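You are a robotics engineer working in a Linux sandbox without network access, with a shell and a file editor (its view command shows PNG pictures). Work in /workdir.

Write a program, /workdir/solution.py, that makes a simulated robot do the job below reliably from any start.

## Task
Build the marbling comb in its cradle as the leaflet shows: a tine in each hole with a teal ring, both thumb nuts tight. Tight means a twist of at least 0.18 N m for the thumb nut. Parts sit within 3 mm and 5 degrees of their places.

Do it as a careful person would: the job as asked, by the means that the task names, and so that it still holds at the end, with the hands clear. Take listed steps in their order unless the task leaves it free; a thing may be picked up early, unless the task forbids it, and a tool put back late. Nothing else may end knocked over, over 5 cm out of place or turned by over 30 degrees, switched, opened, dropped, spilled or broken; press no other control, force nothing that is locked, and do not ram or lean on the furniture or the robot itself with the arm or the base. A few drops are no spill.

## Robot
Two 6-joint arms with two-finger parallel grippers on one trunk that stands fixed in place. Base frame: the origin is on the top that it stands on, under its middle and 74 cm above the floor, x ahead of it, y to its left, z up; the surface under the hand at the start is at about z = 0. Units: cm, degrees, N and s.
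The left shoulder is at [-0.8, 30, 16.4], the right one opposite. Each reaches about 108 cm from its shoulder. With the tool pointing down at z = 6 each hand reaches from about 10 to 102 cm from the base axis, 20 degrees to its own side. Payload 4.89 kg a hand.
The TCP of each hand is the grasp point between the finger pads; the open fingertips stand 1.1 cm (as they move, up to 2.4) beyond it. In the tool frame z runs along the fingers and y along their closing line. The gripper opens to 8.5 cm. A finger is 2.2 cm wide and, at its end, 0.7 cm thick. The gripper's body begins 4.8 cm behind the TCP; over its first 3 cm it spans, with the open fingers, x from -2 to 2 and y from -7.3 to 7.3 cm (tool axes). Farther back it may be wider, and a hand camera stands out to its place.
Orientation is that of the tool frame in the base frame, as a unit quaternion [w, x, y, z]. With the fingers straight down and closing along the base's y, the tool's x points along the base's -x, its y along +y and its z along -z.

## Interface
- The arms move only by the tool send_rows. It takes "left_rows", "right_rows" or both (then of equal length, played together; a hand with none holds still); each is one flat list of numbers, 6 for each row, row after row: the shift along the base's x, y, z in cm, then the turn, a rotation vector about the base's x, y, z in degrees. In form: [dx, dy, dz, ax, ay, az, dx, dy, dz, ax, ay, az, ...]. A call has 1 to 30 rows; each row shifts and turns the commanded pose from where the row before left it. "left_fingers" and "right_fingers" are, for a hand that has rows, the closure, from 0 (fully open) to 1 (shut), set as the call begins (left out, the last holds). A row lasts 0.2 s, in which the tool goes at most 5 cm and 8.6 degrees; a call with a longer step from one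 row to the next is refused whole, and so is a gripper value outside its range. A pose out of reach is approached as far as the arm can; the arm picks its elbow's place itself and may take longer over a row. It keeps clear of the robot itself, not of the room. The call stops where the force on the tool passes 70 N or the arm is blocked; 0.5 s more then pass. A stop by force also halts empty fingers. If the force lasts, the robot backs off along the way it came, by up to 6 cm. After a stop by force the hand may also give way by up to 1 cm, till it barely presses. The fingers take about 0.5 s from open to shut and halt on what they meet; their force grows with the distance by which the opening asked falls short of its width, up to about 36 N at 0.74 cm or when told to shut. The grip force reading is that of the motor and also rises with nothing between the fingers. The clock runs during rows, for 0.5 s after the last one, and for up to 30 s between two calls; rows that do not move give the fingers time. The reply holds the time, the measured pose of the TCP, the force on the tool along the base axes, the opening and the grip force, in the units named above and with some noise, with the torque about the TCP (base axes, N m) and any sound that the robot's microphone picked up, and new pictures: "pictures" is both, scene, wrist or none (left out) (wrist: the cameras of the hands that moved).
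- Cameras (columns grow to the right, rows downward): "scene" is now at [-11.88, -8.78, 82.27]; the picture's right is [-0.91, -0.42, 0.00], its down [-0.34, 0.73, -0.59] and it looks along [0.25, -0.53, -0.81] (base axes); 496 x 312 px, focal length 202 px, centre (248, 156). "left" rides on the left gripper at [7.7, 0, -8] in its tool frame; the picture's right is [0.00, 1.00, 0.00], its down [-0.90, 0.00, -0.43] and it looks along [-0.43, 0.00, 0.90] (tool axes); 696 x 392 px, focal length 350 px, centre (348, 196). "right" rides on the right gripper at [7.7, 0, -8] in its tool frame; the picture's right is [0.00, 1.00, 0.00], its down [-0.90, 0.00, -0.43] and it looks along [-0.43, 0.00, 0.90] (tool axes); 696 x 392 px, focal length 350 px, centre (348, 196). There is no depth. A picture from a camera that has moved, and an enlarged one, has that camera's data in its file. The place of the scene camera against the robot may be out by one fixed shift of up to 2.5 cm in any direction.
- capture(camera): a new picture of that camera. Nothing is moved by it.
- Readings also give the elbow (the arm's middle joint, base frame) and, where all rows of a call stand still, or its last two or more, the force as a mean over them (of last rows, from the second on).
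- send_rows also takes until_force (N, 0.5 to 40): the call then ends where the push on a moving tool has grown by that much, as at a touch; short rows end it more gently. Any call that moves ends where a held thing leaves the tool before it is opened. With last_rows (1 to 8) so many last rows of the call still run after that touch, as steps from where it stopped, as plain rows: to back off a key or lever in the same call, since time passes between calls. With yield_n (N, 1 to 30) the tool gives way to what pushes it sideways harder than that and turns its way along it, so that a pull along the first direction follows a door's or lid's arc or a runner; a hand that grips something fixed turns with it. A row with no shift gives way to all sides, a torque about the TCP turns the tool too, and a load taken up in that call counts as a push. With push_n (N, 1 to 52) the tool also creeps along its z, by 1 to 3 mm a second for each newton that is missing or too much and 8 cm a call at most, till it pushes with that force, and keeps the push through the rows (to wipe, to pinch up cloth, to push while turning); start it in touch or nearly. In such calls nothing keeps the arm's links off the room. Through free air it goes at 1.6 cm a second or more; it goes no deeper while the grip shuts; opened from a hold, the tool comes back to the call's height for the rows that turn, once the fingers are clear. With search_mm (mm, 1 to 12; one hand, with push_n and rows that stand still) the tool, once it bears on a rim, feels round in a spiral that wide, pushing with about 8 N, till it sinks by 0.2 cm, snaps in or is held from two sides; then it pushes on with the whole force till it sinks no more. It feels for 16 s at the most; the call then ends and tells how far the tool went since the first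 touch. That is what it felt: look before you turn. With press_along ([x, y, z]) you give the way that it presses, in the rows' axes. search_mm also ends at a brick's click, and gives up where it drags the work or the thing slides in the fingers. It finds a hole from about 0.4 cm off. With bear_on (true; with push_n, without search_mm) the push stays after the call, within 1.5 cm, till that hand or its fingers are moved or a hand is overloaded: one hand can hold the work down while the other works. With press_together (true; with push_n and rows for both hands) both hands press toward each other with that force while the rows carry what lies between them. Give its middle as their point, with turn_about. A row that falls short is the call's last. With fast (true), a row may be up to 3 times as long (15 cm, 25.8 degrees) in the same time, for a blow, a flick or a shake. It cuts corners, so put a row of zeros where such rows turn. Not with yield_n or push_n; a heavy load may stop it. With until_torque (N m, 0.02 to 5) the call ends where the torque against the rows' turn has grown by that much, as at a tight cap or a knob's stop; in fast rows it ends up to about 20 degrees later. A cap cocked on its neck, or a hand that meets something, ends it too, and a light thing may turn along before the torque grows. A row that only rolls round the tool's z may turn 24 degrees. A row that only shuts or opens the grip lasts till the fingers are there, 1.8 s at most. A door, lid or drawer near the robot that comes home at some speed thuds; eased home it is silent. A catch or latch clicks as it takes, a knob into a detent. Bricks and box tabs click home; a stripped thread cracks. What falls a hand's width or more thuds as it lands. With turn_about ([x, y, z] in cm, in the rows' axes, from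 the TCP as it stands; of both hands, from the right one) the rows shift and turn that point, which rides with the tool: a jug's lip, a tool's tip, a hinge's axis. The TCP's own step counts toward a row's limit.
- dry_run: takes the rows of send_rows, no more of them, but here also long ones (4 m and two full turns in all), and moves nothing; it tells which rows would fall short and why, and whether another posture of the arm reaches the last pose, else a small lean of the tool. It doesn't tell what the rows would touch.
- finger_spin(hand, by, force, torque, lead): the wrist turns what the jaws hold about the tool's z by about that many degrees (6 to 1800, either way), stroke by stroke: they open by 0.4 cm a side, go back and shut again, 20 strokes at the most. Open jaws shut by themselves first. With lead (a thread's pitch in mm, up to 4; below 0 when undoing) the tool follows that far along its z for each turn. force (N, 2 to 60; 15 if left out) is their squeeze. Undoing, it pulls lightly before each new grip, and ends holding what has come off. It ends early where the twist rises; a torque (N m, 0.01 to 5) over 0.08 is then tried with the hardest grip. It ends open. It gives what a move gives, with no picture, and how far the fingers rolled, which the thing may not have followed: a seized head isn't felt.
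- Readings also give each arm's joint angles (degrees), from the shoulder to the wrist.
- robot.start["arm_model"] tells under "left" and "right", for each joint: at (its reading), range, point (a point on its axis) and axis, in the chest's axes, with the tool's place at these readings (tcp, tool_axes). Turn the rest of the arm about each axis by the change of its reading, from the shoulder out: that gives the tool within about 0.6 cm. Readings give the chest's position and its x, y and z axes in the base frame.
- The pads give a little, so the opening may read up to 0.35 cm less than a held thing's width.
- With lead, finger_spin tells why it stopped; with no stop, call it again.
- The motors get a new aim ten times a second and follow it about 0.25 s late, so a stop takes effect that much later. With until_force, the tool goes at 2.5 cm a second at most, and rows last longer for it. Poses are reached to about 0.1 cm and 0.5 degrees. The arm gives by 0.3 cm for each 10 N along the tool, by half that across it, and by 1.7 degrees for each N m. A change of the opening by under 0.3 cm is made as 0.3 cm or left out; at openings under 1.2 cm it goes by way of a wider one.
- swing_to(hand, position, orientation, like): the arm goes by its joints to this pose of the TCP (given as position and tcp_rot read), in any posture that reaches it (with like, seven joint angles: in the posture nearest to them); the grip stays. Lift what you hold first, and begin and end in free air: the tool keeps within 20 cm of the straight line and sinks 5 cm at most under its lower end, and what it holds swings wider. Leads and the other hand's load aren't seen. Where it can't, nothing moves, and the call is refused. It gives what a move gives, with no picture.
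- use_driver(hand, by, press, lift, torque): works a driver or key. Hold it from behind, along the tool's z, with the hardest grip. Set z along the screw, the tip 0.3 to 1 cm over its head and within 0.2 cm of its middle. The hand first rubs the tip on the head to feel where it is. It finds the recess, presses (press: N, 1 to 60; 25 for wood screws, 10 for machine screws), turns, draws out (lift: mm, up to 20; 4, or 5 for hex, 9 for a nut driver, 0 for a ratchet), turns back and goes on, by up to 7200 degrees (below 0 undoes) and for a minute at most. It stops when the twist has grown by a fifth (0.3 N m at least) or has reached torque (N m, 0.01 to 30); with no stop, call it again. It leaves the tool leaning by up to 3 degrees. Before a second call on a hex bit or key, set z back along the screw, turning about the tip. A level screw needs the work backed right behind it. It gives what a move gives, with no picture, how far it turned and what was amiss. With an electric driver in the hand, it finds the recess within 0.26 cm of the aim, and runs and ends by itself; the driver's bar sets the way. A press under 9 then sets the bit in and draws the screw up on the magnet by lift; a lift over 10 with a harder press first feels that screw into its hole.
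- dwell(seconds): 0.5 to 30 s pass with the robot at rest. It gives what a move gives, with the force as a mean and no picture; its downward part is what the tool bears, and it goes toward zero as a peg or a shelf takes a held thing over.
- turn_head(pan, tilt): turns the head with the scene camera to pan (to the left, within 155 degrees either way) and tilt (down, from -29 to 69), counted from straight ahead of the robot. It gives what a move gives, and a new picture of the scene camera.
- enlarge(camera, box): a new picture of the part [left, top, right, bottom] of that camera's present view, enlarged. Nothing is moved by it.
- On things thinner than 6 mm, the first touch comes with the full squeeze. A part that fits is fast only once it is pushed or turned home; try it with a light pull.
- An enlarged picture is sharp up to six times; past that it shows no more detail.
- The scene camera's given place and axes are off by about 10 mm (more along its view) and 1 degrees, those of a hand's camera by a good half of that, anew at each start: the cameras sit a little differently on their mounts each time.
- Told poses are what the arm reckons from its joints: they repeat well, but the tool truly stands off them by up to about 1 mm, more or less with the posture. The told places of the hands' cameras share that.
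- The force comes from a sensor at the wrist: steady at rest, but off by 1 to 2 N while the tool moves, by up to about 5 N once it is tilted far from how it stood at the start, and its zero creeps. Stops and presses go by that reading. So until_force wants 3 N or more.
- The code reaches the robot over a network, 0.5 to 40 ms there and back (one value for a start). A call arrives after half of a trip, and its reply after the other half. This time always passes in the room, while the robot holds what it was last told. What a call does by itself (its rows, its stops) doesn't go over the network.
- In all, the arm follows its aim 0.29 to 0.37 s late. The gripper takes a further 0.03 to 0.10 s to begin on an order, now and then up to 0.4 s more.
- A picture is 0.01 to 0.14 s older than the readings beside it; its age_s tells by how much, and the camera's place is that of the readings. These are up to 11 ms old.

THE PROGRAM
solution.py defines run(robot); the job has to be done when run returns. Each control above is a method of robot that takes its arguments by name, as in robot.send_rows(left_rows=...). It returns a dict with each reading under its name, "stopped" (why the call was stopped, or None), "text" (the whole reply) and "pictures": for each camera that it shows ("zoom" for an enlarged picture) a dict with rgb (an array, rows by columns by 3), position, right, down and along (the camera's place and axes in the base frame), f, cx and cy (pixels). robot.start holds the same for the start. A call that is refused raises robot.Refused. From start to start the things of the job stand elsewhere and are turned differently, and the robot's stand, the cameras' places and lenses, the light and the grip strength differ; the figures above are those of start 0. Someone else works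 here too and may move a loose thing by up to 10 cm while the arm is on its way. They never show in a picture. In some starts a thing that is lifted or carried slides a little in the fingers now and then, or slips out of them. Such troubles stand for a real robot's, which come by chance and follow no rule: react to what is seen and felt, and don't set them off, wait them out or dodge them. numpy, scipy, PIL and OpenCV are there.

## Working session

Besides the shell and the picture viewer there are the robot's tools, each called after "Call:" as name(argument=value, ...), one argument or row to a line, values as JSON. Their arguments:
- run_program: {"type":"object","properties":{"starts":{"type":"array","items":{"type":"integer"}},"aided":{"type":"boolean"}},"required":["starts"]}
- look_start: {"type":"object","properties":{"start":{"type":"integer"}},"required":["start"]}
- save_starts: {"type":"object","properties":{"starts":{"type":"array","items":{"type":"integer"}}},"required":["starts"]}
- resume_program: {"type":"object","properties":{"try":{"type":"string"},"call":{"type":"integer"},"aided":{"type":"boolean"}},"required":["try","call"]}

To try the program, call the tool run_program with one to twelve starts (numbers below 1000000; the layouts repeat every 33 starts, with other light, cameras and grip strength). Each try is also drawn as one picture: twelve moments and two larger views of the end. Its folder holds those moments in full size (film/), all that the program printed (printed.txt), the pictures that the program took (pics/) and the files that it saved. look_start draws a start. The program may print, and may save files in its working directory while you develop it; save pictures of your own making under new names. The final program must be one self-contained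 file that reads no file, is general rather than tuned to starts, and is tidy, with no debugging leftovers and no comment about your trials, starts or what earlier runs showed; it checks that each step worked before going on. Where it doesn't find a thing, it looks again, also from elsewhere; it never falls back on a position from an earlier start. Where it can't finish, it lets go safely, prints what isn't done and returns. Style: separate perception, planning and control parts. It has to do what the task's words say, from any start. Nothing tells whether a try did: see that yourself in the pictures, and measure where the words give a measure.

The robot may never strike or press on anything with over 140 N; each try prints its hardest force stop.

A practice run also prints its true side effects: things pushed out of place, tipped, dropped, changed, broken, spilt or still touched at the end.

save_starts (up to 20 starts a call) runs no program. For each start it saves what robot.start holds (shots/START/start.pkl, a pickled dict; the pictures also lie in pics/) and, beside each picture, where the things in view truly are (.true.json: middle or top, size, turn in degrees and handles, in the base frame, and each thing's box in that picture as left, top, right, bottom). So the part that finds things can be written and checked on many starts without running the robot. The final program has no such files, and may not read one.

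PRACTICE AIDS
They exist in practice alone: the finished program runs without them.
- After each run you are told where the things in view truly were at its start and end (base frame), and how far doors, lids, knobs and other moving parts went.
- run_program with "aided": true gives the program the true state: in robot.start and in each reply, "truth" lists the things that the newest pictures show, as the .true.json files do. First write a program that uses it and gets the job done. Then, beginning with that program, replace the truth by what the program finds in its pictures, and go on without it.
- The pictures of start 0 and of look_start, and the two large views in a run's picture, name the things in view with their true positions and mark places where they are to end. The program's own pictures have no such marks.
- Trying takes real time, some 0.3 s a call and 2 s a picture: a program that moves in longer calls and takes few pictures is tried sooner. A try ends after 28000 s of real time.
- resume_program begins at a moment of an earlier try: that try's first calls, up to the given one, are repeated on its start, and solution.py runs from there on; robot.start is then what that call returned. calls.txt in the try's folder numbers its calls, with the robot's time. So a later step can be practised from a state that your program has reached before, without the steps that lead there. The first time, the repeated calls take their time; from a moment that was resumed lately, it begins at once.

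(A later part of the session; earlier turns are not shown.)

```bash
cd /workdir/dev; cat parts/50_planning*
```

```text
# =============================================================================
# Planning
# =============================================================================

# Room is told in four figures: what the robot's own limits leave, the gap from the arm to the things,
# the gap from the held part to the things, and the height of hand and part over the travel floor.
CLOSE = np.array([0.0, 0.12, -np.inf, -np.inf])
TRAVEL = np.array([1.5, 2.0, 2.0, 0.0])
AMPLE = 6.0  # more room than this is not told apart
LOW_FLOOR, HIGH_FLOOR = 7.0, 29.0  # over the job's loose things, and over whatever else may stand about
SWING = np.array([1.0, 1.0, 0.7, 0.5, 0.45, 0.25])  # about how far the hand goes for a degree of each joint
TUCKED = np.array([[0, -15, 100, 85, 90, 0], [0, -40, 110, 70, 90, 0]], float)
CORNER_LEANS, CORNER_BITE = np.array([24.0, 34, 44]), 0.52  # and how far under a lying head's middle the pads reach
HOVER = 2.0  # a held part is aimed from this far over its seat
STAND_OFF = 9.0  # the empty hand comes and goes along its own axis, and looks from this far back
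STOP_OVER_COST = 8.0
LANDINGS = flat(0, np.array([-0.3, 0.3]), np.array([5, -5]))  # how far off a part may come to lie on the table
MIDDLE = np.array([34.0, 0.0, 0.0])  # where both arms reach with ease
STEP = 7.5  # a nut is turned by whole numbers of this angle
STROKES = (30, 37.5, FACE, 2 * FACE, 3 * FACE, 4 * FACE)  # whole faces keep the pads flat on the nut


@dataclass
class Rig:
    """An arm as it is to move: its opening, its hold on a part, and that part's pose in the tool frame."""

    side: str
    opening: float
    hold: Hold = None
    held: np.ndarray = None

    @property
    def kind(self):
        return self.hold.kind


@dataclass
class Move:
    """One carry: which hand takes the part, how (the tool's pose in the part's frame), and where to."""

    cost: float
    side: str
    hold: Hold
    grip: np.ndarray
    seat: Seat


@dataclass
class Stroke:
    """How a nut is turned: which hand, its pose from the nut's foot at the stroke's start, and how far it turns."""

    cost: float
    side: str
    grip: np.ndarray
    arc: float


@cache
def grips(hold, to_carry=True):
    """The tool's poses, in a part's frame, that make this hold, and what each costs.

    A round part is carried to its seat only so that the camera sees past it, the bar rather so that
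    the camera sees one of its holes.  A tine can also be held by the very corner of the pads, which
    leaves the fingers clear of the table as it lies.
    """
    kind = hold.kind
    leans = [lean for lean in hold.leans if lean > -15 or kind.period or not (hold.usual and to_carry)]
    lean, offset, yaw = grid(leans, hold.offsets, (0,) if hold.usual else (0, 180))
    slant, low_corner = np.radians(np.abs(lean)), np.interp(np.abs(lean), [0, 20, 45], [1.1, 0.6, 0.3])
    tips = shift(np.sign(lean) * (1.1 * np.cos(slant) - low_corner), 0, hold.lowest + 1.1 * np.sin(slant))
    poses = inverse(hold.lie) @ flat(offset, 0, yaw) @ tips @ tool_axes(0, lean)
    costs = (lean / np.where((lean < 0) & hold.usual, 16, 25)) ** 2 + 0.3 * np.abs(offset)
    if kind is TINE and hold.usual:
        slant = np.radians(90 - LYING_TILT - CORNER_LEANS)
        tips = shift(1.1 - CORNER_BITE / 2 / np.sin(slant), 0, CORNER_BITE / 2 / np.cos(slant))
        poses = np.concatenate([poses, shift(z=HEAD) @ tool_axes(0, CORNER_LEANS) @ tips])
        costs = np.concatenate([costs, 2 + ((CORNER_LEANS - 34) / 20) ** 2])
    poses = poses @ shift(z=-finger_reach(hold.width))
    if kind is BAR and hold.usual:
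        _, y, z = carry(inverse(poses @ CAMERA), [(-STUD_X - 0.5, 0, BAR_TOP)])[:, 0].T
        costs += 2.5 * (-y > 0.53 * z)
    centres, radii = hand_shape(hold.opening)[4:].moved(poses).spheres()
    clear = np.min([box.distance(centres) - radii for box in kind.boxes], (0, 2)) > 0.2
    return poses[clear], costs[clear]


def turns(kind):
    """The turns about its upright that leave a part as it is."""
    return turn(z=np.arange(0, 360, kind.period or 15))


def swing(start, end):
    return norm((end - start) * SWING)


class Planner:
    """Chooses postures and routes from what is known of the robot and the table."""

    def __init__(self, body, world):
        self.body, self.world, self.rest, self.known = body, world, {}, {}
        self.failed = []  # parts, and moves that did not work out with them

    def idle(self, side):
        """The posture of the other arm while this one works."""
        return self.rest.get(OTHER[side], self.body.joints(OTHER[side]))

    def room(self, rig, joints, idle=None):
        """The four figures of room for each posture; idle is the other arm's posture, if not the present one."""
        joints = np.asarray(joints, float)
        room = np.full(joints.shape[:-1] + (4,), -np.inf)
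        arm, other = ARMS[rig.side], OTHER[rig.side]
        able = arm.slack(np.nan_to_num(joints)) > -1
        if not able.any():
            return room
        joints, idle = joints[able], self.body.joints(other) if idle is None else idle
        tool, links = arm.pose(joints), arm.links(joints)
        idle_tool, idle_opening = ARMS[other].pose(idle), self.body.opening(other)
        hand = hand_keep_out(rig.opening).moved(tool)
        beside = HEAD_COLUMN + ARMS[other].links(idle)
        rest_of_robot = beside + hand_keep_out(idle_opening).moved(idle_tool)
        limits = [arm.slack(joints), (hand + links[arm.WRIST]).gaps(links[arm.ROOT]).min(-1) - KEEP_OUT,
                  (hand + links[arm.MOVING]).gaps(rest_of_robot).min(-1) - KEEP_OUT]
        hand = hand_shape(rig.opening).moved(tool)
        limits.append(10 * (self.gap(links[arm.SHOULDERS]) - 0.15))
        arm_gap = np.minimum(self.gap(hand), self.gap(links[arm.OUTER]) - 0.8)
        load_gap, height = np.full(len(joints), AMPLE), self.height(hand)
        if rig.hold:
            load = rig.kind.rods.moved(tool @ np.broadcast_to(rig.held, able.shape + (4, 4))[able])
            robot = links[arm.ROOT] + beside + hand_shape(idle_opening).moved(idle_tool)
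            limits.append(2 * (load.gaps(robot).min(-1) - 0.3))
            load_gap, height = self.gap(load), np.minimum(height, self.height(load))
        room[able] = np.stack([np.min(limits, 0), arm_gap, load_gap, height], -1)
        return room

    def gap(self, rods):
        """The least gap from the rods to the table and the things on it."""
        centres, radii = rods.spheres()
        gaps = np.minimum(centres[..., 2] - radii, AMPLE)
        for thing in self.world.things:
            near = norm(centres - thing.middle()) < radii + 1.3 * thing.kind.size + AMPLE
            points, sizes = centres[near], np.broadcast_to(radii, near.shape)[near]
            if len(points):
                gaps[near] = np.min([gaps[near]] + [box.distance(points) - sizes for box in thing.boxes()], 0)
        return gaps.min(-1)

    def height(self, rods):
        """How far the rods stay over the travel floor, which is low only round the job's things."""
        ends, radii = np.concatenate([rods.a, rods.b], -2), np.tile(rods.radius, 2)
        away = np.full(ends.shape[:-1], np.inf)
        for thing in self.world.things if self.rest else ():
            if thing.kind is not LEAFLET:
                away = np.minimum(away, norm((ends - thing.middle())[..., :2]) - thing.kind.size)
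        return (ends[..., 2] - radii - np.interp(away, [16, 30], [LOW_FLOOR, HIGH_FLOOR])).min(-1)

    # ---- routes ----

    def route(self, rig, goal):
        """Postures that lead from the present one to the goal in straight legs of the joints, or None."""
        arm = ARMS[rig.side]
        ends = np.stack([self.body.joints(rig.side), goal])
        ends_room = np.maximum(self.room(rig, ends), -20)

        def passable(joints):
            easing = ends_room - 0.1 + 0.12 * swing(joints[:, None], ends)[..., None]
            return (self.room(rig, joints) >= np.minimum(easing.min(1), TRAVEL)).all(-1)

        def leg_is_free(start, end):
            return passable(np.linspace(start, end, int(swing(start, end) / 1.5) + 3)[1:-1]).all()

        if leg_is_free(*ends):
            return [goal]
        line = arm.pose(np.linspace(*ends, 5))
        outward = unit((origin(line) - arm.foot) * [1, 1, 0])
        stops = [arm.joints(shift(*(out * outward + up * UP).T) @ line)
                 for out, up in ((0, 4), (0, 10), (0, 22), (7, 4), (12, 12), (-10, 10), (-20, 22))]
        headings = np.concatenate([ends[:, 0], np.arange(ends[:, 0].min() - 30, ends[:, 0].max() + 31, 30)])
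        heading, posture, roll = grid(headings, range(len(TUCKED)), ends[:, 5])
        stops.append(TUCKED[posture] + np.outer(heading, np.eye(6)[0]) + np.outer(roll, np.eye(6)[5]))
        stops = np.concatenate(stops)
        stops = np.concatenate([ends, stops[(self.room(rig, stops) >= TRAVEL).all(-1)]])
        lengths, checked = swing(stops[:, None], stops) + 8, set()
        lengths[0, 1] = 0
        for _ in range(250):
            before, way = dijkstra(lengths, indices=0, return_predecessors=True)[1], [1]
            if before[1] < 0:
                break
            while way[0]:
                way.insert(0, before[way[0]])
            for leg in zip(way, way[1:]):
                if leg not in checked and not leg_is_free(*stops[list(leg)]):
                    lengths[leg] = 0
                    break
                checked.add(leg)
            else:
                return list(stops[way[1:]])
        return None

    def choose_rests(self):
        """For each arm, the folded posture in which it is least in the other one's way."""
        places = np.concatenate([carry(self.world.all(CRADLE)[0].pose, dots([-10, -5, 0, 5, 10], [0], 12))]
                                + [[thing.middle() + 6 * UP] for thing in self.world.things if thing.kind.holds])
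        place, yaw, lean = grid(range(len(places)), np.arange(0, 360, 45), (0, 25))
        chosen = {}
        for side, arm in ARMS.items():
            working = ARMS[OTHER[side]]
            joints = working.joints(shift(*places[place].T) @ tool_axes(yaw, lean))
            joints = joints[working.slack(np.nan_to_num(joints)) > 0]
            busy = working.links(joints)[arm.MOVING] + hand_keep_out(4).moved(working.pose(joints))
            rests = TUCKED[0] + np.outer(np.arange(-165, 166, 15), np.eye(6)[0])
            room = self.room(Rig(side, FULL_OPENING), rests, TUCKED[0] - [90, 0, 0, 0, 0, 0])
            rests = rests[(room >= TRAVEL).all(-1)]
            gaps = [np.minimum(busy.gaps(arm.links(rest) + hand_keep_out(4).moved(arm.pose(rest))).min(-1), 6).sum()
                    for rest in rests]
            chosen[side] = rests[np.argmax(np.array(gaps) / max(len(joints), 1) - 0.0005 * np.abs(rests[:, 0]))]
        self.rest = chosen

    def sweep(self, side):
        """The headings between which the arm's shoulder can turn from its rest without meeting a thing."""
        arm, headings = ARMS[side], np.arange(-180.0, 181, 2)
        links = arm.links(TUCKED[0] + np.outer(headings, np.eye(6)[0]))
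        barred, rest = headings[self.gap(links[arm.SHOULDERS]) < 0.3], self.rest[side][0]
        return barred[barred < rest].max(initial=-180) - 3, barred[barred > rest].min(initial=180) + 3

    # ---- viewpoints ----

    def viewpoints(self, sides, points, weights, distance, unlike=()):
        """Hands and postures whose camera sees the most of the weighted points, the best first.

        Postures in which the camera stands or is turned as in one of the unlike views count less.
        """
        aims, left = [], weights.copy()
        while len(aims) < 10 and left.max() > 0.05 * weights.max():
            aims.append(points[left.argmax()])
            left[norm(points - aims[-1]) < 0.3 * distance] = 0
        aims.append(np.average(points, axis=0, weights=weights))
        aim, yaw, slope = grid(range(len(aims)), np.arange(0, 360, 30), (0, 18, 36))
        axes = (tool_axes(yaw, slope - 25.5) @ CAMERA)[:, :3, :3]
        tools = frame(axes, np.array(aims)[aim] - distance * axes[:, :, 2]) @ inverse(CAMERA)
        screens, choices = [box for thing in self.world.things for box in thing.boxes()
                            if thing.kind is LEAFLET or box.distance(points).min() > 0.1], []
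        for side in sides:
            arm, other, idle = ARMS[side], ARMS[OTHER[side]], self.idle(side)
            rig, joints = Rig(side, self.body.opening(side)), arm.joints(tools)
            low, high = self.sweep(side) if self.rest else (-180, 180)
            fine = ((self.room(rig, joints, idle) >= TRAVEL + [0.5, 0.5, 0, 0]).all(-1)
                    & (joints[:, 0] > low) & (joints[:, 0] < high))
            joints, poses = joints[fine], tools[fine]
            in_tool = carry(inverse(poses), points)
            x, y, z = np.moveaxis(carry(inverse(CAMERA), in_tool), -1, 0)
            seen = (np.abs(x) < 0.88 * z) & (np.abs(y) < 0.48 * z) & (norm(vec(x, y, z)) < 1.5 * distance)
            for box in finger_boxes(rig.opening):
                seen &= ~box.blocks(origin(CAMERA), in_tool)
            worth = 1 / (1 + swing(self.body.joints(side), joints) / 400)
            for view in unlike:
                change = step_between(view.told, poses @ CAMERA)
                worth *= np.clip(norm(change[:, 3:]) / 110, 0.05, 1)
                worth *= np.clip(norm(change[:, :3]) / distance * 2, 0.2, 1)
            in_the_way = HEAD_COLUMN + other.links(idle, arm.VISIBLE) + hand_shape(4)[8:].moved(other.pose(idle))
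            for k in np.argsort(-(seen @ weights) * worth)[:50]:
                links = in_the_way + arm.links(joints[k], arm.VISIBLE)[arm.ROOT]
                clear = ~hidden(origin(poses[k] @ CAMERA), points[seen[k]], screens, links)
                choices.append((weights[seen[k]] @ clear * worth[k], side, joints[k]))
        return [choice[1:] for choice in sorted(choices, key=lambda choice: -choice[0]) if choice[0] > 0]

    # ---- carries ----

    def strain(self, side, hold, tools, held, rise, stand_off=STAND_OFF):
        """What it costs to work at each pose of the tool; infinite where it cannot be done.

        The empty hand needs its stand-off behind the pose, the loaded one a rise above it.
        """
        arm, idle, (low, high) = ARMS[side], self.idle(side), self.sweep(side)
        joints = arm.joints(np.stack([tools, tools @ shift(z=-stand_off), shift(z=rise) @ tools]))
        with np.errstate(invalid="ignore"):
            fine = ((swing(joints[:1], joints) < 45) & (joints[..., 0] > low) & (joints[..., 0] < high)).all(0)
        room = np.full(tools.shape[:-2] + (4,), np.inf)
        for stage, loaded in zip(joints, (False, False, True)):
            load = (hold, np.broadcast_to(held, tools.shape)[fine]) if loaded else ()
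            room[fine] = np.minimum(room[fine], self.room(Rig(side, hold.opening, *load), stage[fine], idle))
            fine &= (room >= CLOSE).all(-1)
        cost = 6 * np.clip(1 - room[..., 0] / 3.2, 0, 1) ** 2 + 2 * np.clip(1 - room[..., 1] / 0.6, 0, 1) ** 2
        return np.where(fine, cost, np.inf)

    def ways(self, side, hold, pose, rise):
        """What it costs to hold a part at that pose, for each of the hold's grips and the part's turns."""
        key = (side, hold, rise, np.array([pose] + [thing.pose for thing in self.world.things]).tobytes())
            tools = grips(hold)[0][:, None]
            self.known[key] = self.strain(side, hold, pose @ turns(hold.kind) @ tools, inverse(tools), rise)

    def takes(self, part, side, hold):
        with self.world.supposing(without=[part]):
            return self.ways(side, hold, part.pose, lift_for(part)) + grips(hold)[1][:, None]

    def can_take(self, part):
        return any(np.isfinite(self.takes(part, side, part.kind.holds[0])).any() for side in SIDES)

    def in_reach(self, point):
        """Whether a hand gets to the table at that point with its fingers about upright, so with reach to spare."""
        tools = shift(*point[:2], 3) @ tool_axes(*grid(np.arange(0, 360, 15), (0, 25)))
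        for side, arm in ARMS.items():
            joints, (low, high) = np.nan_to_num(arm.joints(tools)), self.sweep(side)
            if ((arm.slack(joints) > 0) & (joints[:, 0] > low) & (joints[:, 0] < high)).any():
                return True
        return False

    def moves(self, part, seat, holds=None):
        """The carries that take the part straight to the seat, the best first; by the usual hold if none is given."""
        moves = []
        for side, hold in product(SIDES, holds or part.kind.holds[:1]):
            takes, tools = self.takes(part, side, hold), turns(part.kind) @ grips(hold)[0][:, None]
            if not np.isfinite(takes).any():
                continue
            with self.world.supposing(without=[part]):
                puts = np.min([self.ways(side, hold, shift(z=fall) @ seat.pose, seat.depth + HOVER) + fall / 2
                               for fall in seat.falls], 0)
            reach = swing(self.body.joints(side), ARMS[side].joints(part.pose @ tools))
            totals = takes + np.nan_to_num(reach) / 250 + puts.min(1)[:, None]
            for tried, failed in self.failed:
                if (tried, failed.side, failed.hold) == (part, side, hold):
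                    totals += 1.5 * (norm(step_between(failed.grip, tools)[..., 3:]) < 25)
            moves += [Move(totals[g, t], side, hold, tools[g, t], seat) for g, t in np.argwhere(np.isfinite(totals))]
        return sorted(moves, key=lambda move: move.cost)

    def cost(self, part, seat):
        return min([move.cost for move in self.moves(part, seat)[:1]], default=np.inf)

    def table_seats(self, part, near, lies=None):
        """Places on the table, near that point, where the part can be left: at rest, or in one of these lies."""
        kind, bare = part.kind, self.world.bare
        middles = bare[(bare[:, :2] % 2 == 0).all(1)]
        place, heading = grid(range(len(middles)), kind.headings(15 if kind.period else 30))
        lies = [kind.rest] if lies is None else lies
        poses, rods = flat(*middles[place, :2].T, heading), kind.rods.moved(lies[0])
        ends = np.concatenate([rods.a, rods.b])
        patch = dots(*(np.arange(axis.min() - 1.5, axis.max() + 1.6) for axis in ends.T[:2]), 0)
        poses = poses[np.isin(np.round(carry(poses, patch)) @ [1000, 1, 0], bare @ [1000, 1, 0]).mean(1) > 0.95]
        centres, radii = rods.moved(poses).spheres()
        gaps = np.min([(box.distance(centres) - radii).min(-1) for box in self.world.boxes(but=[part])], 0)
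        variety = np.random.default_rng(0).exponential(12, len(poses))
        ranks = norm((origin(poses) - near)[:, :2]) + 8 * np.clip(3.5 - gaps, 0, None) + variety
        poses = poses[[k for k in np.argsort(ranks) if gaps[k] > 1.3][:70]]
        return [Seat(None, pose @ lie, falls=(0.0, 0.2, 0.45)) for pose, lie in zip(poses, cycle(lies))]

    def stop_overs(self, part, seats, built=(), holds=None):
        """Carries to places from which the part can go on to each of the seats, once those parts are built in."""
        kind, found, ahead = part.kind, [], origin(seats[0].pose)
        stops = [seat for holder in self.world.all(HOLDER) if kind is TINE and not holds
                 for seat in holder_seats(holder) if not self.world.occupant(seat)]
        for count, stop in enumerate(stops + self.table_seats(part, ahead + 20 * unit(MIDDLE - ahead))):
            if moves := self.moves(part, stop, holds)[:2]:
                landings = [stop.local] if stop.base else stop.local @ inverse(kind.rest) @ LANDINGS @ kind.rest
                with self.world.supposing(without=[part]), self.world.supposing_built(built):
                    onward = max(self.cost(Thing(kind, local, stop.base), seat) for seat in seats for local in landings)
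                    onward += 0 if self.in_reach(kind.middle(stop.pose)) else STOP_OVER_COST
                found += [replace(move, cost=move.cost + onward) for move in moves if np.isfinite(onward)]
            if found and min(move.cost for move in found) < 3 + 4 * (kind is TINE) + 0.2 * count:
                break
        return sorted(found, key=lambda move: move.cost)

    def rescues(self, part, seats, built=()):
        """Carries that lay a fallen part where it can be taken as usual, or else turn it halfway up."""
        holds = part.kind.holds[1:]
        if part.base is not None:
            return []
        moves = self.stop_overs(part, seats, built, holds)
        if not moves and len(part.kind.halfway):
            moves = [move for stop in self.table_seats(part, MIDDLE, part.kind.halfway)
                     for move in self.moves(part, stop, holds)[:2]]
        return sorted(moves, key=lambda move: move.cost)

    def options(self, part, seat, patience):
        """Carries that bring the part on toward the seat: straight ones up to that cost, stop-overs, the rest."""
        straight = self.moves(part, seat)
        yield from [move for move in straight if move.cost < patience][:10]
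        yield from self.stop_overs(part, [seat])[:8]
        yield from [move for move in straight if move.cost >= patience][:10]
        yield from self.rescues(part, [seat])[:10]

    def pairs(self, parts, seats):
        """Which part is to go to which seat, as part and seat; the easiest first."""
        with self.world.supposing(without=[part for part in parts if part.kind is TINE]):
            costs = np.array([[min(self.cost(part, seat), 3 * STOP_OVER_COST) for seat in seats] for part in parts])
        pairs = [(parts[p], seats[s]) for p, s in zip(*linear_sum_assignment(costs))]
        return sorted(pairs, key=lambda pair: (min(self.cost(*pair), 3 * STOP_OVER_COST), not self.can_take(pair[0])))

    def puts(self, rig, seat):
        """How the held part can be turned in the seat, and from what height it is let go; the best first."""
        turned, fall = grid(range(len(turns(rig.kind))), seat.falls)
        turned = turns(rig.kind)[turned]
        tools = shift(z=fall) @ seat.pose @ turned @ inverse(rig.held)
        costs = (self.strain(rig.side, rig.hold, tools, rig.held, seat.depth + HOVER) + fall
                 + np.nan_to_num(swing(self.body.joints(rig.side), ARMS[rig.side].joints(tools))) / 250)
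        return [(turned[k], fall[k]) for k in np.argsort(costs) if np.isfinite(costs[k])]

    def strokes(self, seat):
        """Ways to turn a nut clockwise on that stud, the best first."""
        (holds, costs), strokes = grips(NUT.holds[0], to_carry=False), []
        down = shift(*origin(seat.pose) + (NUT_DOWN - seat.local[2, 3]) * UP)
        axes, held = turn(z=-np.arange(0, 360, STEP)) @ holds[:, None], inverse(holds[:, None])
        for side in SIDES:
            with self.world.supposing(without=[self.world.occupant(seat)]):
                turning, coming = (self.strain(side, NUT.holds[0], down @ axes, held, NUT_CATCH, back)
                                   for back in (0.0, STAND_OFF))
            joints = ARMS[side].joints(down @ axes)
            smooth = np.nan_to_num(swing(joints, np.roll(joints, 1, 1)), nan=99) < 15
            worst = turning
            for count, arc in enumerate(np.arange(STEP, STROKES[-1] + 1, STEP), 1):
                worst = np.maximum(worst, np.roll(np.where(smooth, turning, np.inf), -count, 1))
                totals = (np.maximum(worst, np.roll(coming, -(count // 2), 1)) + 0.3 * costs[:, None]
                          + 300 / arc + 2 * (arc < FACE))
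                strokes += [Stroke(totals[g, t], side, axes[g, t], arc) for g, t in enumerate(totals.argmin(1))
                            if arc in STROKES and np.isfinite(totals[g, t])]
        return sorted(strokes, key=lambda stroke: stroke.cost)


def lift_for(part):
    """How far a part has to be raised to be clear of where it sits."""
    least = 3.0 if part.base is None else SHANK + 1.5 if part.kind is TINE else 4.0
    return max(LOW_FLOOR + 0.5 - part.pose[2, 3], least)
```

```bash
cd /workdir/dev; cat parts/60_control*
```

```text
# =============================================================================
# Control
# =============================================================================

ROW_SHIFT, ROW_TURN, CALL_ROWS = 4.6, 8.0, 30


class Body:
    """The robot: its latest readings, its cameras, and the moves that it is given."""

    def __init__(self, robot):
        self.robot, self.state = robot, dict(robot.start)
        self.mounts = {side: np.zeros(6) for side in SIDES}  # how far each camera sits off its told place

    def call(self, control, **arguments):
        try:
            reply = getattr(self.robot, control)(**arguments)
        except self.robot.Refused as refusal:
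            raise Failure(f"{control} was refused: {refusal}") from refusal
        self.state.update(reply)
        return reply

    # ---- readings ----

    def pose(self, side):
        axes = Rotation.from_quat(np.roll(self.state[side + "_tcp_rot"], -1)).as_matrix()
        return frame(axes, self.state[side + "_position"])

    def joints(self, side):
        return np.delete(np.array(self.state[side + "_joint angles"], float), 2)

    def opening(self, side):
        return self.state[side + "_opening"]

    def holds(self, side, hold):
        return (abs(self.opening(side) - hold.width + 0.05) < min(0.35, 0.6 * hold.width)
                and self.state[side + "_grip_force"] > 6)

    def wrench(self, side):
        """Force on the tool, and torque about the TCP."""
        return np.array(self.state[side + "_ft_force"], float), np.array(self.state[side + "_ft_torque"], float)

    # ---- cameras ----

    def view(self, side, picture, whole=None):
        arm, other = ARMS[side], OTHER[side]
        links = (HEAD_COLUMN + arm.links(self.joints(side), arm.VISIBLE)[arm.ROOT]
                 + ARMS[other].links(self.joints(other), arm.VISIBLE)
                 + hand_shape(self.opening(other)).moved(self.pose(other)))
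        fingers = [box.moved(self.pose(side)) for box in finger_boxes(self.opening(side))]
        picture = dict(picture, position=origin(self.pose(side) @ CAMERA))  # so that pictures and moves agree
        return View(side, picture, self.mounts[side], fingers, links, whole)

    def look(self, side):
        return self.view(side, self.call("capture", camera=side)["pictures"][side])

    def magnify(self, side, whole, points):
        """An enlarged picture of the part of the whole view that holds the points."""
        pixels = np.clip(whole.project(points), 0, whole.size)
        size = whole.size * np.clip((np.ptp(pixels, axis=0) / whole.size).max() + 0.03, 0.25, 1)
        corner = np.clip((pixels.min(0) + pixels.max(0) - size) / 2, 0, whole.size - size)
        box = [int(value) for value in (*corner, *(corner + size))]
        return self.view(side, self.call("enlarge", camera=side, box=box)["pictures"]["zoom"], whole)

    # ---- moves ----

    def rows(self, side, poses, start=None):
        return step_between(np.concatenate([[self.pose(side) if start is None else start], poses[:-1]]), poses)

    def follow(self, side, poses, opening=None, start=None, **options):
        """Takes the tool through the poses, one for each row; tells whether it was stopped.

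        The rows lead on from where the tool is, or from the start that it was last sent to.
        """
        rows = self.rows(side, np.asarray(poses), start)
        if opening is not None:
            options[side + "_fingers"] = float(np.clip(1 - opening / FULL_OPENING, 0, 1))
        for first in range(0, len(rows), CALL_ROWS):
            options[side + "_rows"] = rows[first:first + CALL_ROWS].ravel().tolist()
            stopped = self.call("send_rows", **options)["stopped"]
            if stopped and "left the tool" in stopped and not opening:
                raise Dropped(f"the part slipped from the {side} hand")
            if stopped:
                return True
        return False

    def set_fingers(self, side, opening):
        self.follow(side, [self.pose(side)], opening)

    def glide(self, side, goal, pace=1.0, **options):
        """A straight move at that share of the top speed; tells whether it was stopped."""
        start = self.pose(side)
        return self.follow(side, between(start, goal, eased(effort(step_between(start, goal)) / pace)), **options)

    def settle(self, side, goal, within=0.04):
        """Takes out what is left between the tool and the goal."""
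        for _ in range(3):
            left = step_between(self.pose(side), goal)
            if norm(left[:3]) < within and norm(left[3:]) < 6 * within:
                return
            self.glide(side, goal, 0.5)
        if norm(left[:3]) > 0.5 or norm(left[3:]) > 2:
            raise Failure(f"the {side} hand falls short of its aim")

    def lower(self, side, goal, entry, touch):
        """Goes straight down to the goal or a touch, creeping at the end and at that height over it.

        Gives how far the tool stays short.
        """
        heights = [self.pose(side)[2, 3] - goal[2, 3]]
        while heights[-1] > 0:
            creep = heights[-1] < 0.5 or -0.5 < heights[-1] - entry < 0.6
            heights.append(max(0.0, heights[-1] - (0.1 if creep else 0.3)))
        self.follow(side, shift(z=heights[1:] or [0.0]) @ goal, until_force=touch)
        return self.pose(side)[2, 3] - goal[2, 3]

    def route_poses(self, side, route):
        arm, poses = ARMS[side], []
        for start, end in zip([self.joints(side)] + route, route):
            fine = np.linspace(start, end, 100)
            along = arm.pose(fine)
            spent = np.concatenate([[0], np.cumsum(effort(step_between(along[:-1], along[1:])) + 1e-6)])
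            shares = np.interp(eased(spent[-1]) * spent[-1], spent, np.linspace(0, 1, len(fine)))
            poses.append(arm.pose(start + shares[:, None] * (end - start)))
        return np.concatenate(poses)

    def travel(self, side, route, opening=None):
        poses = self.route_poses(side, route)
        if self.follow(side, np.concatenate([poses, poses[-1:]]), opening):
            raise Failure(f"the {side} arm was stopped on its way")
        if swing(self.joints(side), route[-1]) > 8:
            raise Failure(f"the {side} arm did not arrive")

    def can_follow(self, side, route, then=()):
        """Asks the robot whether it could go along the route, and from there straight through further poses."""
        poses = self.route_poses(side, route)
        picks = np.linspace(len(poses) - 1, 0, min(len(poses), CALL_ROWS - len(then)))[::-1]
        rows = self.rows(side, np.array([*poses[np.round(picks).astype(int)], *then]))
        try:
            return "every row is in reach" in self.call("dry_run", **{side + "_rows": rows.ravel().tolist()})["text"]
        except Failure:
            return False


class Crank:
    """A hand at a nut, that turns about the nut's axis and follows its thread; angles grow clockwise."""

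    def __init__(self, body, stroke, nut, centre):
        self.body, self.side, self.grip, self.arc = body, stroke.side, stroke.grip, stroke.arc
        self.nut, self.centre, self.angle, self.shut = nut, centre, stroke.arc / 2, False
        self.idle = np.polynomial.Polynomial([0.0])

    def tool(self, angle):
        return shift(*self.centre, self.nut.pose[2, 3]) @ turn(z=-angle) @ self.grip

    def turn_to(self, angle):
        start, pace = self.angle, 0.6 if self.shut else 1.0
        angles = start + (angle - start) * eased(abs(angle - start) / ROW_TURN / pace)
        sinking = np.minimum(PITCH * (angles - start) / 360, self.nut.local[2, 3] - NUT_DOWN) * self.shut
        if self.body.follow(self.side, shift(z=-sinking) @ self.tool(angles), start=self.tool(start)):
            raise Failure("the hand was stopped as it turned about the nut")
        self.angle, self.nut.local = angle, shift(z=-sinking[-1]) @ self.nut.local

    def take_hold(self, angle=0.0):
        self.let_go()
        self.turn_to(angle)
        self.body.settle(self.side, self.tool(angle), 0.12)
        self.body.set_fingers(self.side, 0)
        self.shut = True
        if not self.body.holds(self.side, NUT.holds[0]):
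            raise Failure("the fingers missed the nut")

    def let_go(self):
        if self.shut:
            self.body.set_fingers(self.side, NUT.holds[0].opening)
            self.shut = False

    def twist(self):
        """The torque about the nut's axis that the wrist feels."""
        force, torque = self.body.wrench(self.side)
        lever = (origin(self.body.pose(self.side)) - vec(*self.centre, 0)) / 100
        return torque[2] + np.cross(lever, force)[2] - self.idle(self.angle)

    def steps(self, angle, size):
        """Turns to the angle in steps, and yields the twist at rest after each."""
        for angle in np.linspace(self.angle, angle, round(abs(angle - self.angle) / size) + 1)[1:]:
            self.turn_to(angle)
            yield self.twist()

    def tare(self, arc):
        """Learns what the wrist's sensor reads along that arc with the fingers open."""
        self.let_go()
        self.turn_to(0)
        readings = [(self.angle, twist) for end in (arc, 0) for twist in self.steps(end, STEP)]
        self.idle = np.polynomial.Polynomial.fit(*np.transpose(readings), 2)
        print("   idle", np.round(readings, 2)[:, 1])


def effort(steps):
    """How many rows each step takes at the top speed."""
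    return np.maximum(norm(steps[..., :3]) / ROW_SHIFT, norm(steps[..., 3:]) / ROW_TURN)


def eased(rows):
    """How far along a move of that many full rows each row ends, if it starts and stops gently."""
    for count in range(1, int(rows) + 6):
        order = np.arange(count)
        sizes = np.minimum(1, np.minimum(0.5 * (order + 1), 0.3 * (count - order)))
        if sizes.sum() >= rows:
            break
    return np.cumsum(sizes) / sizes.sum()
```

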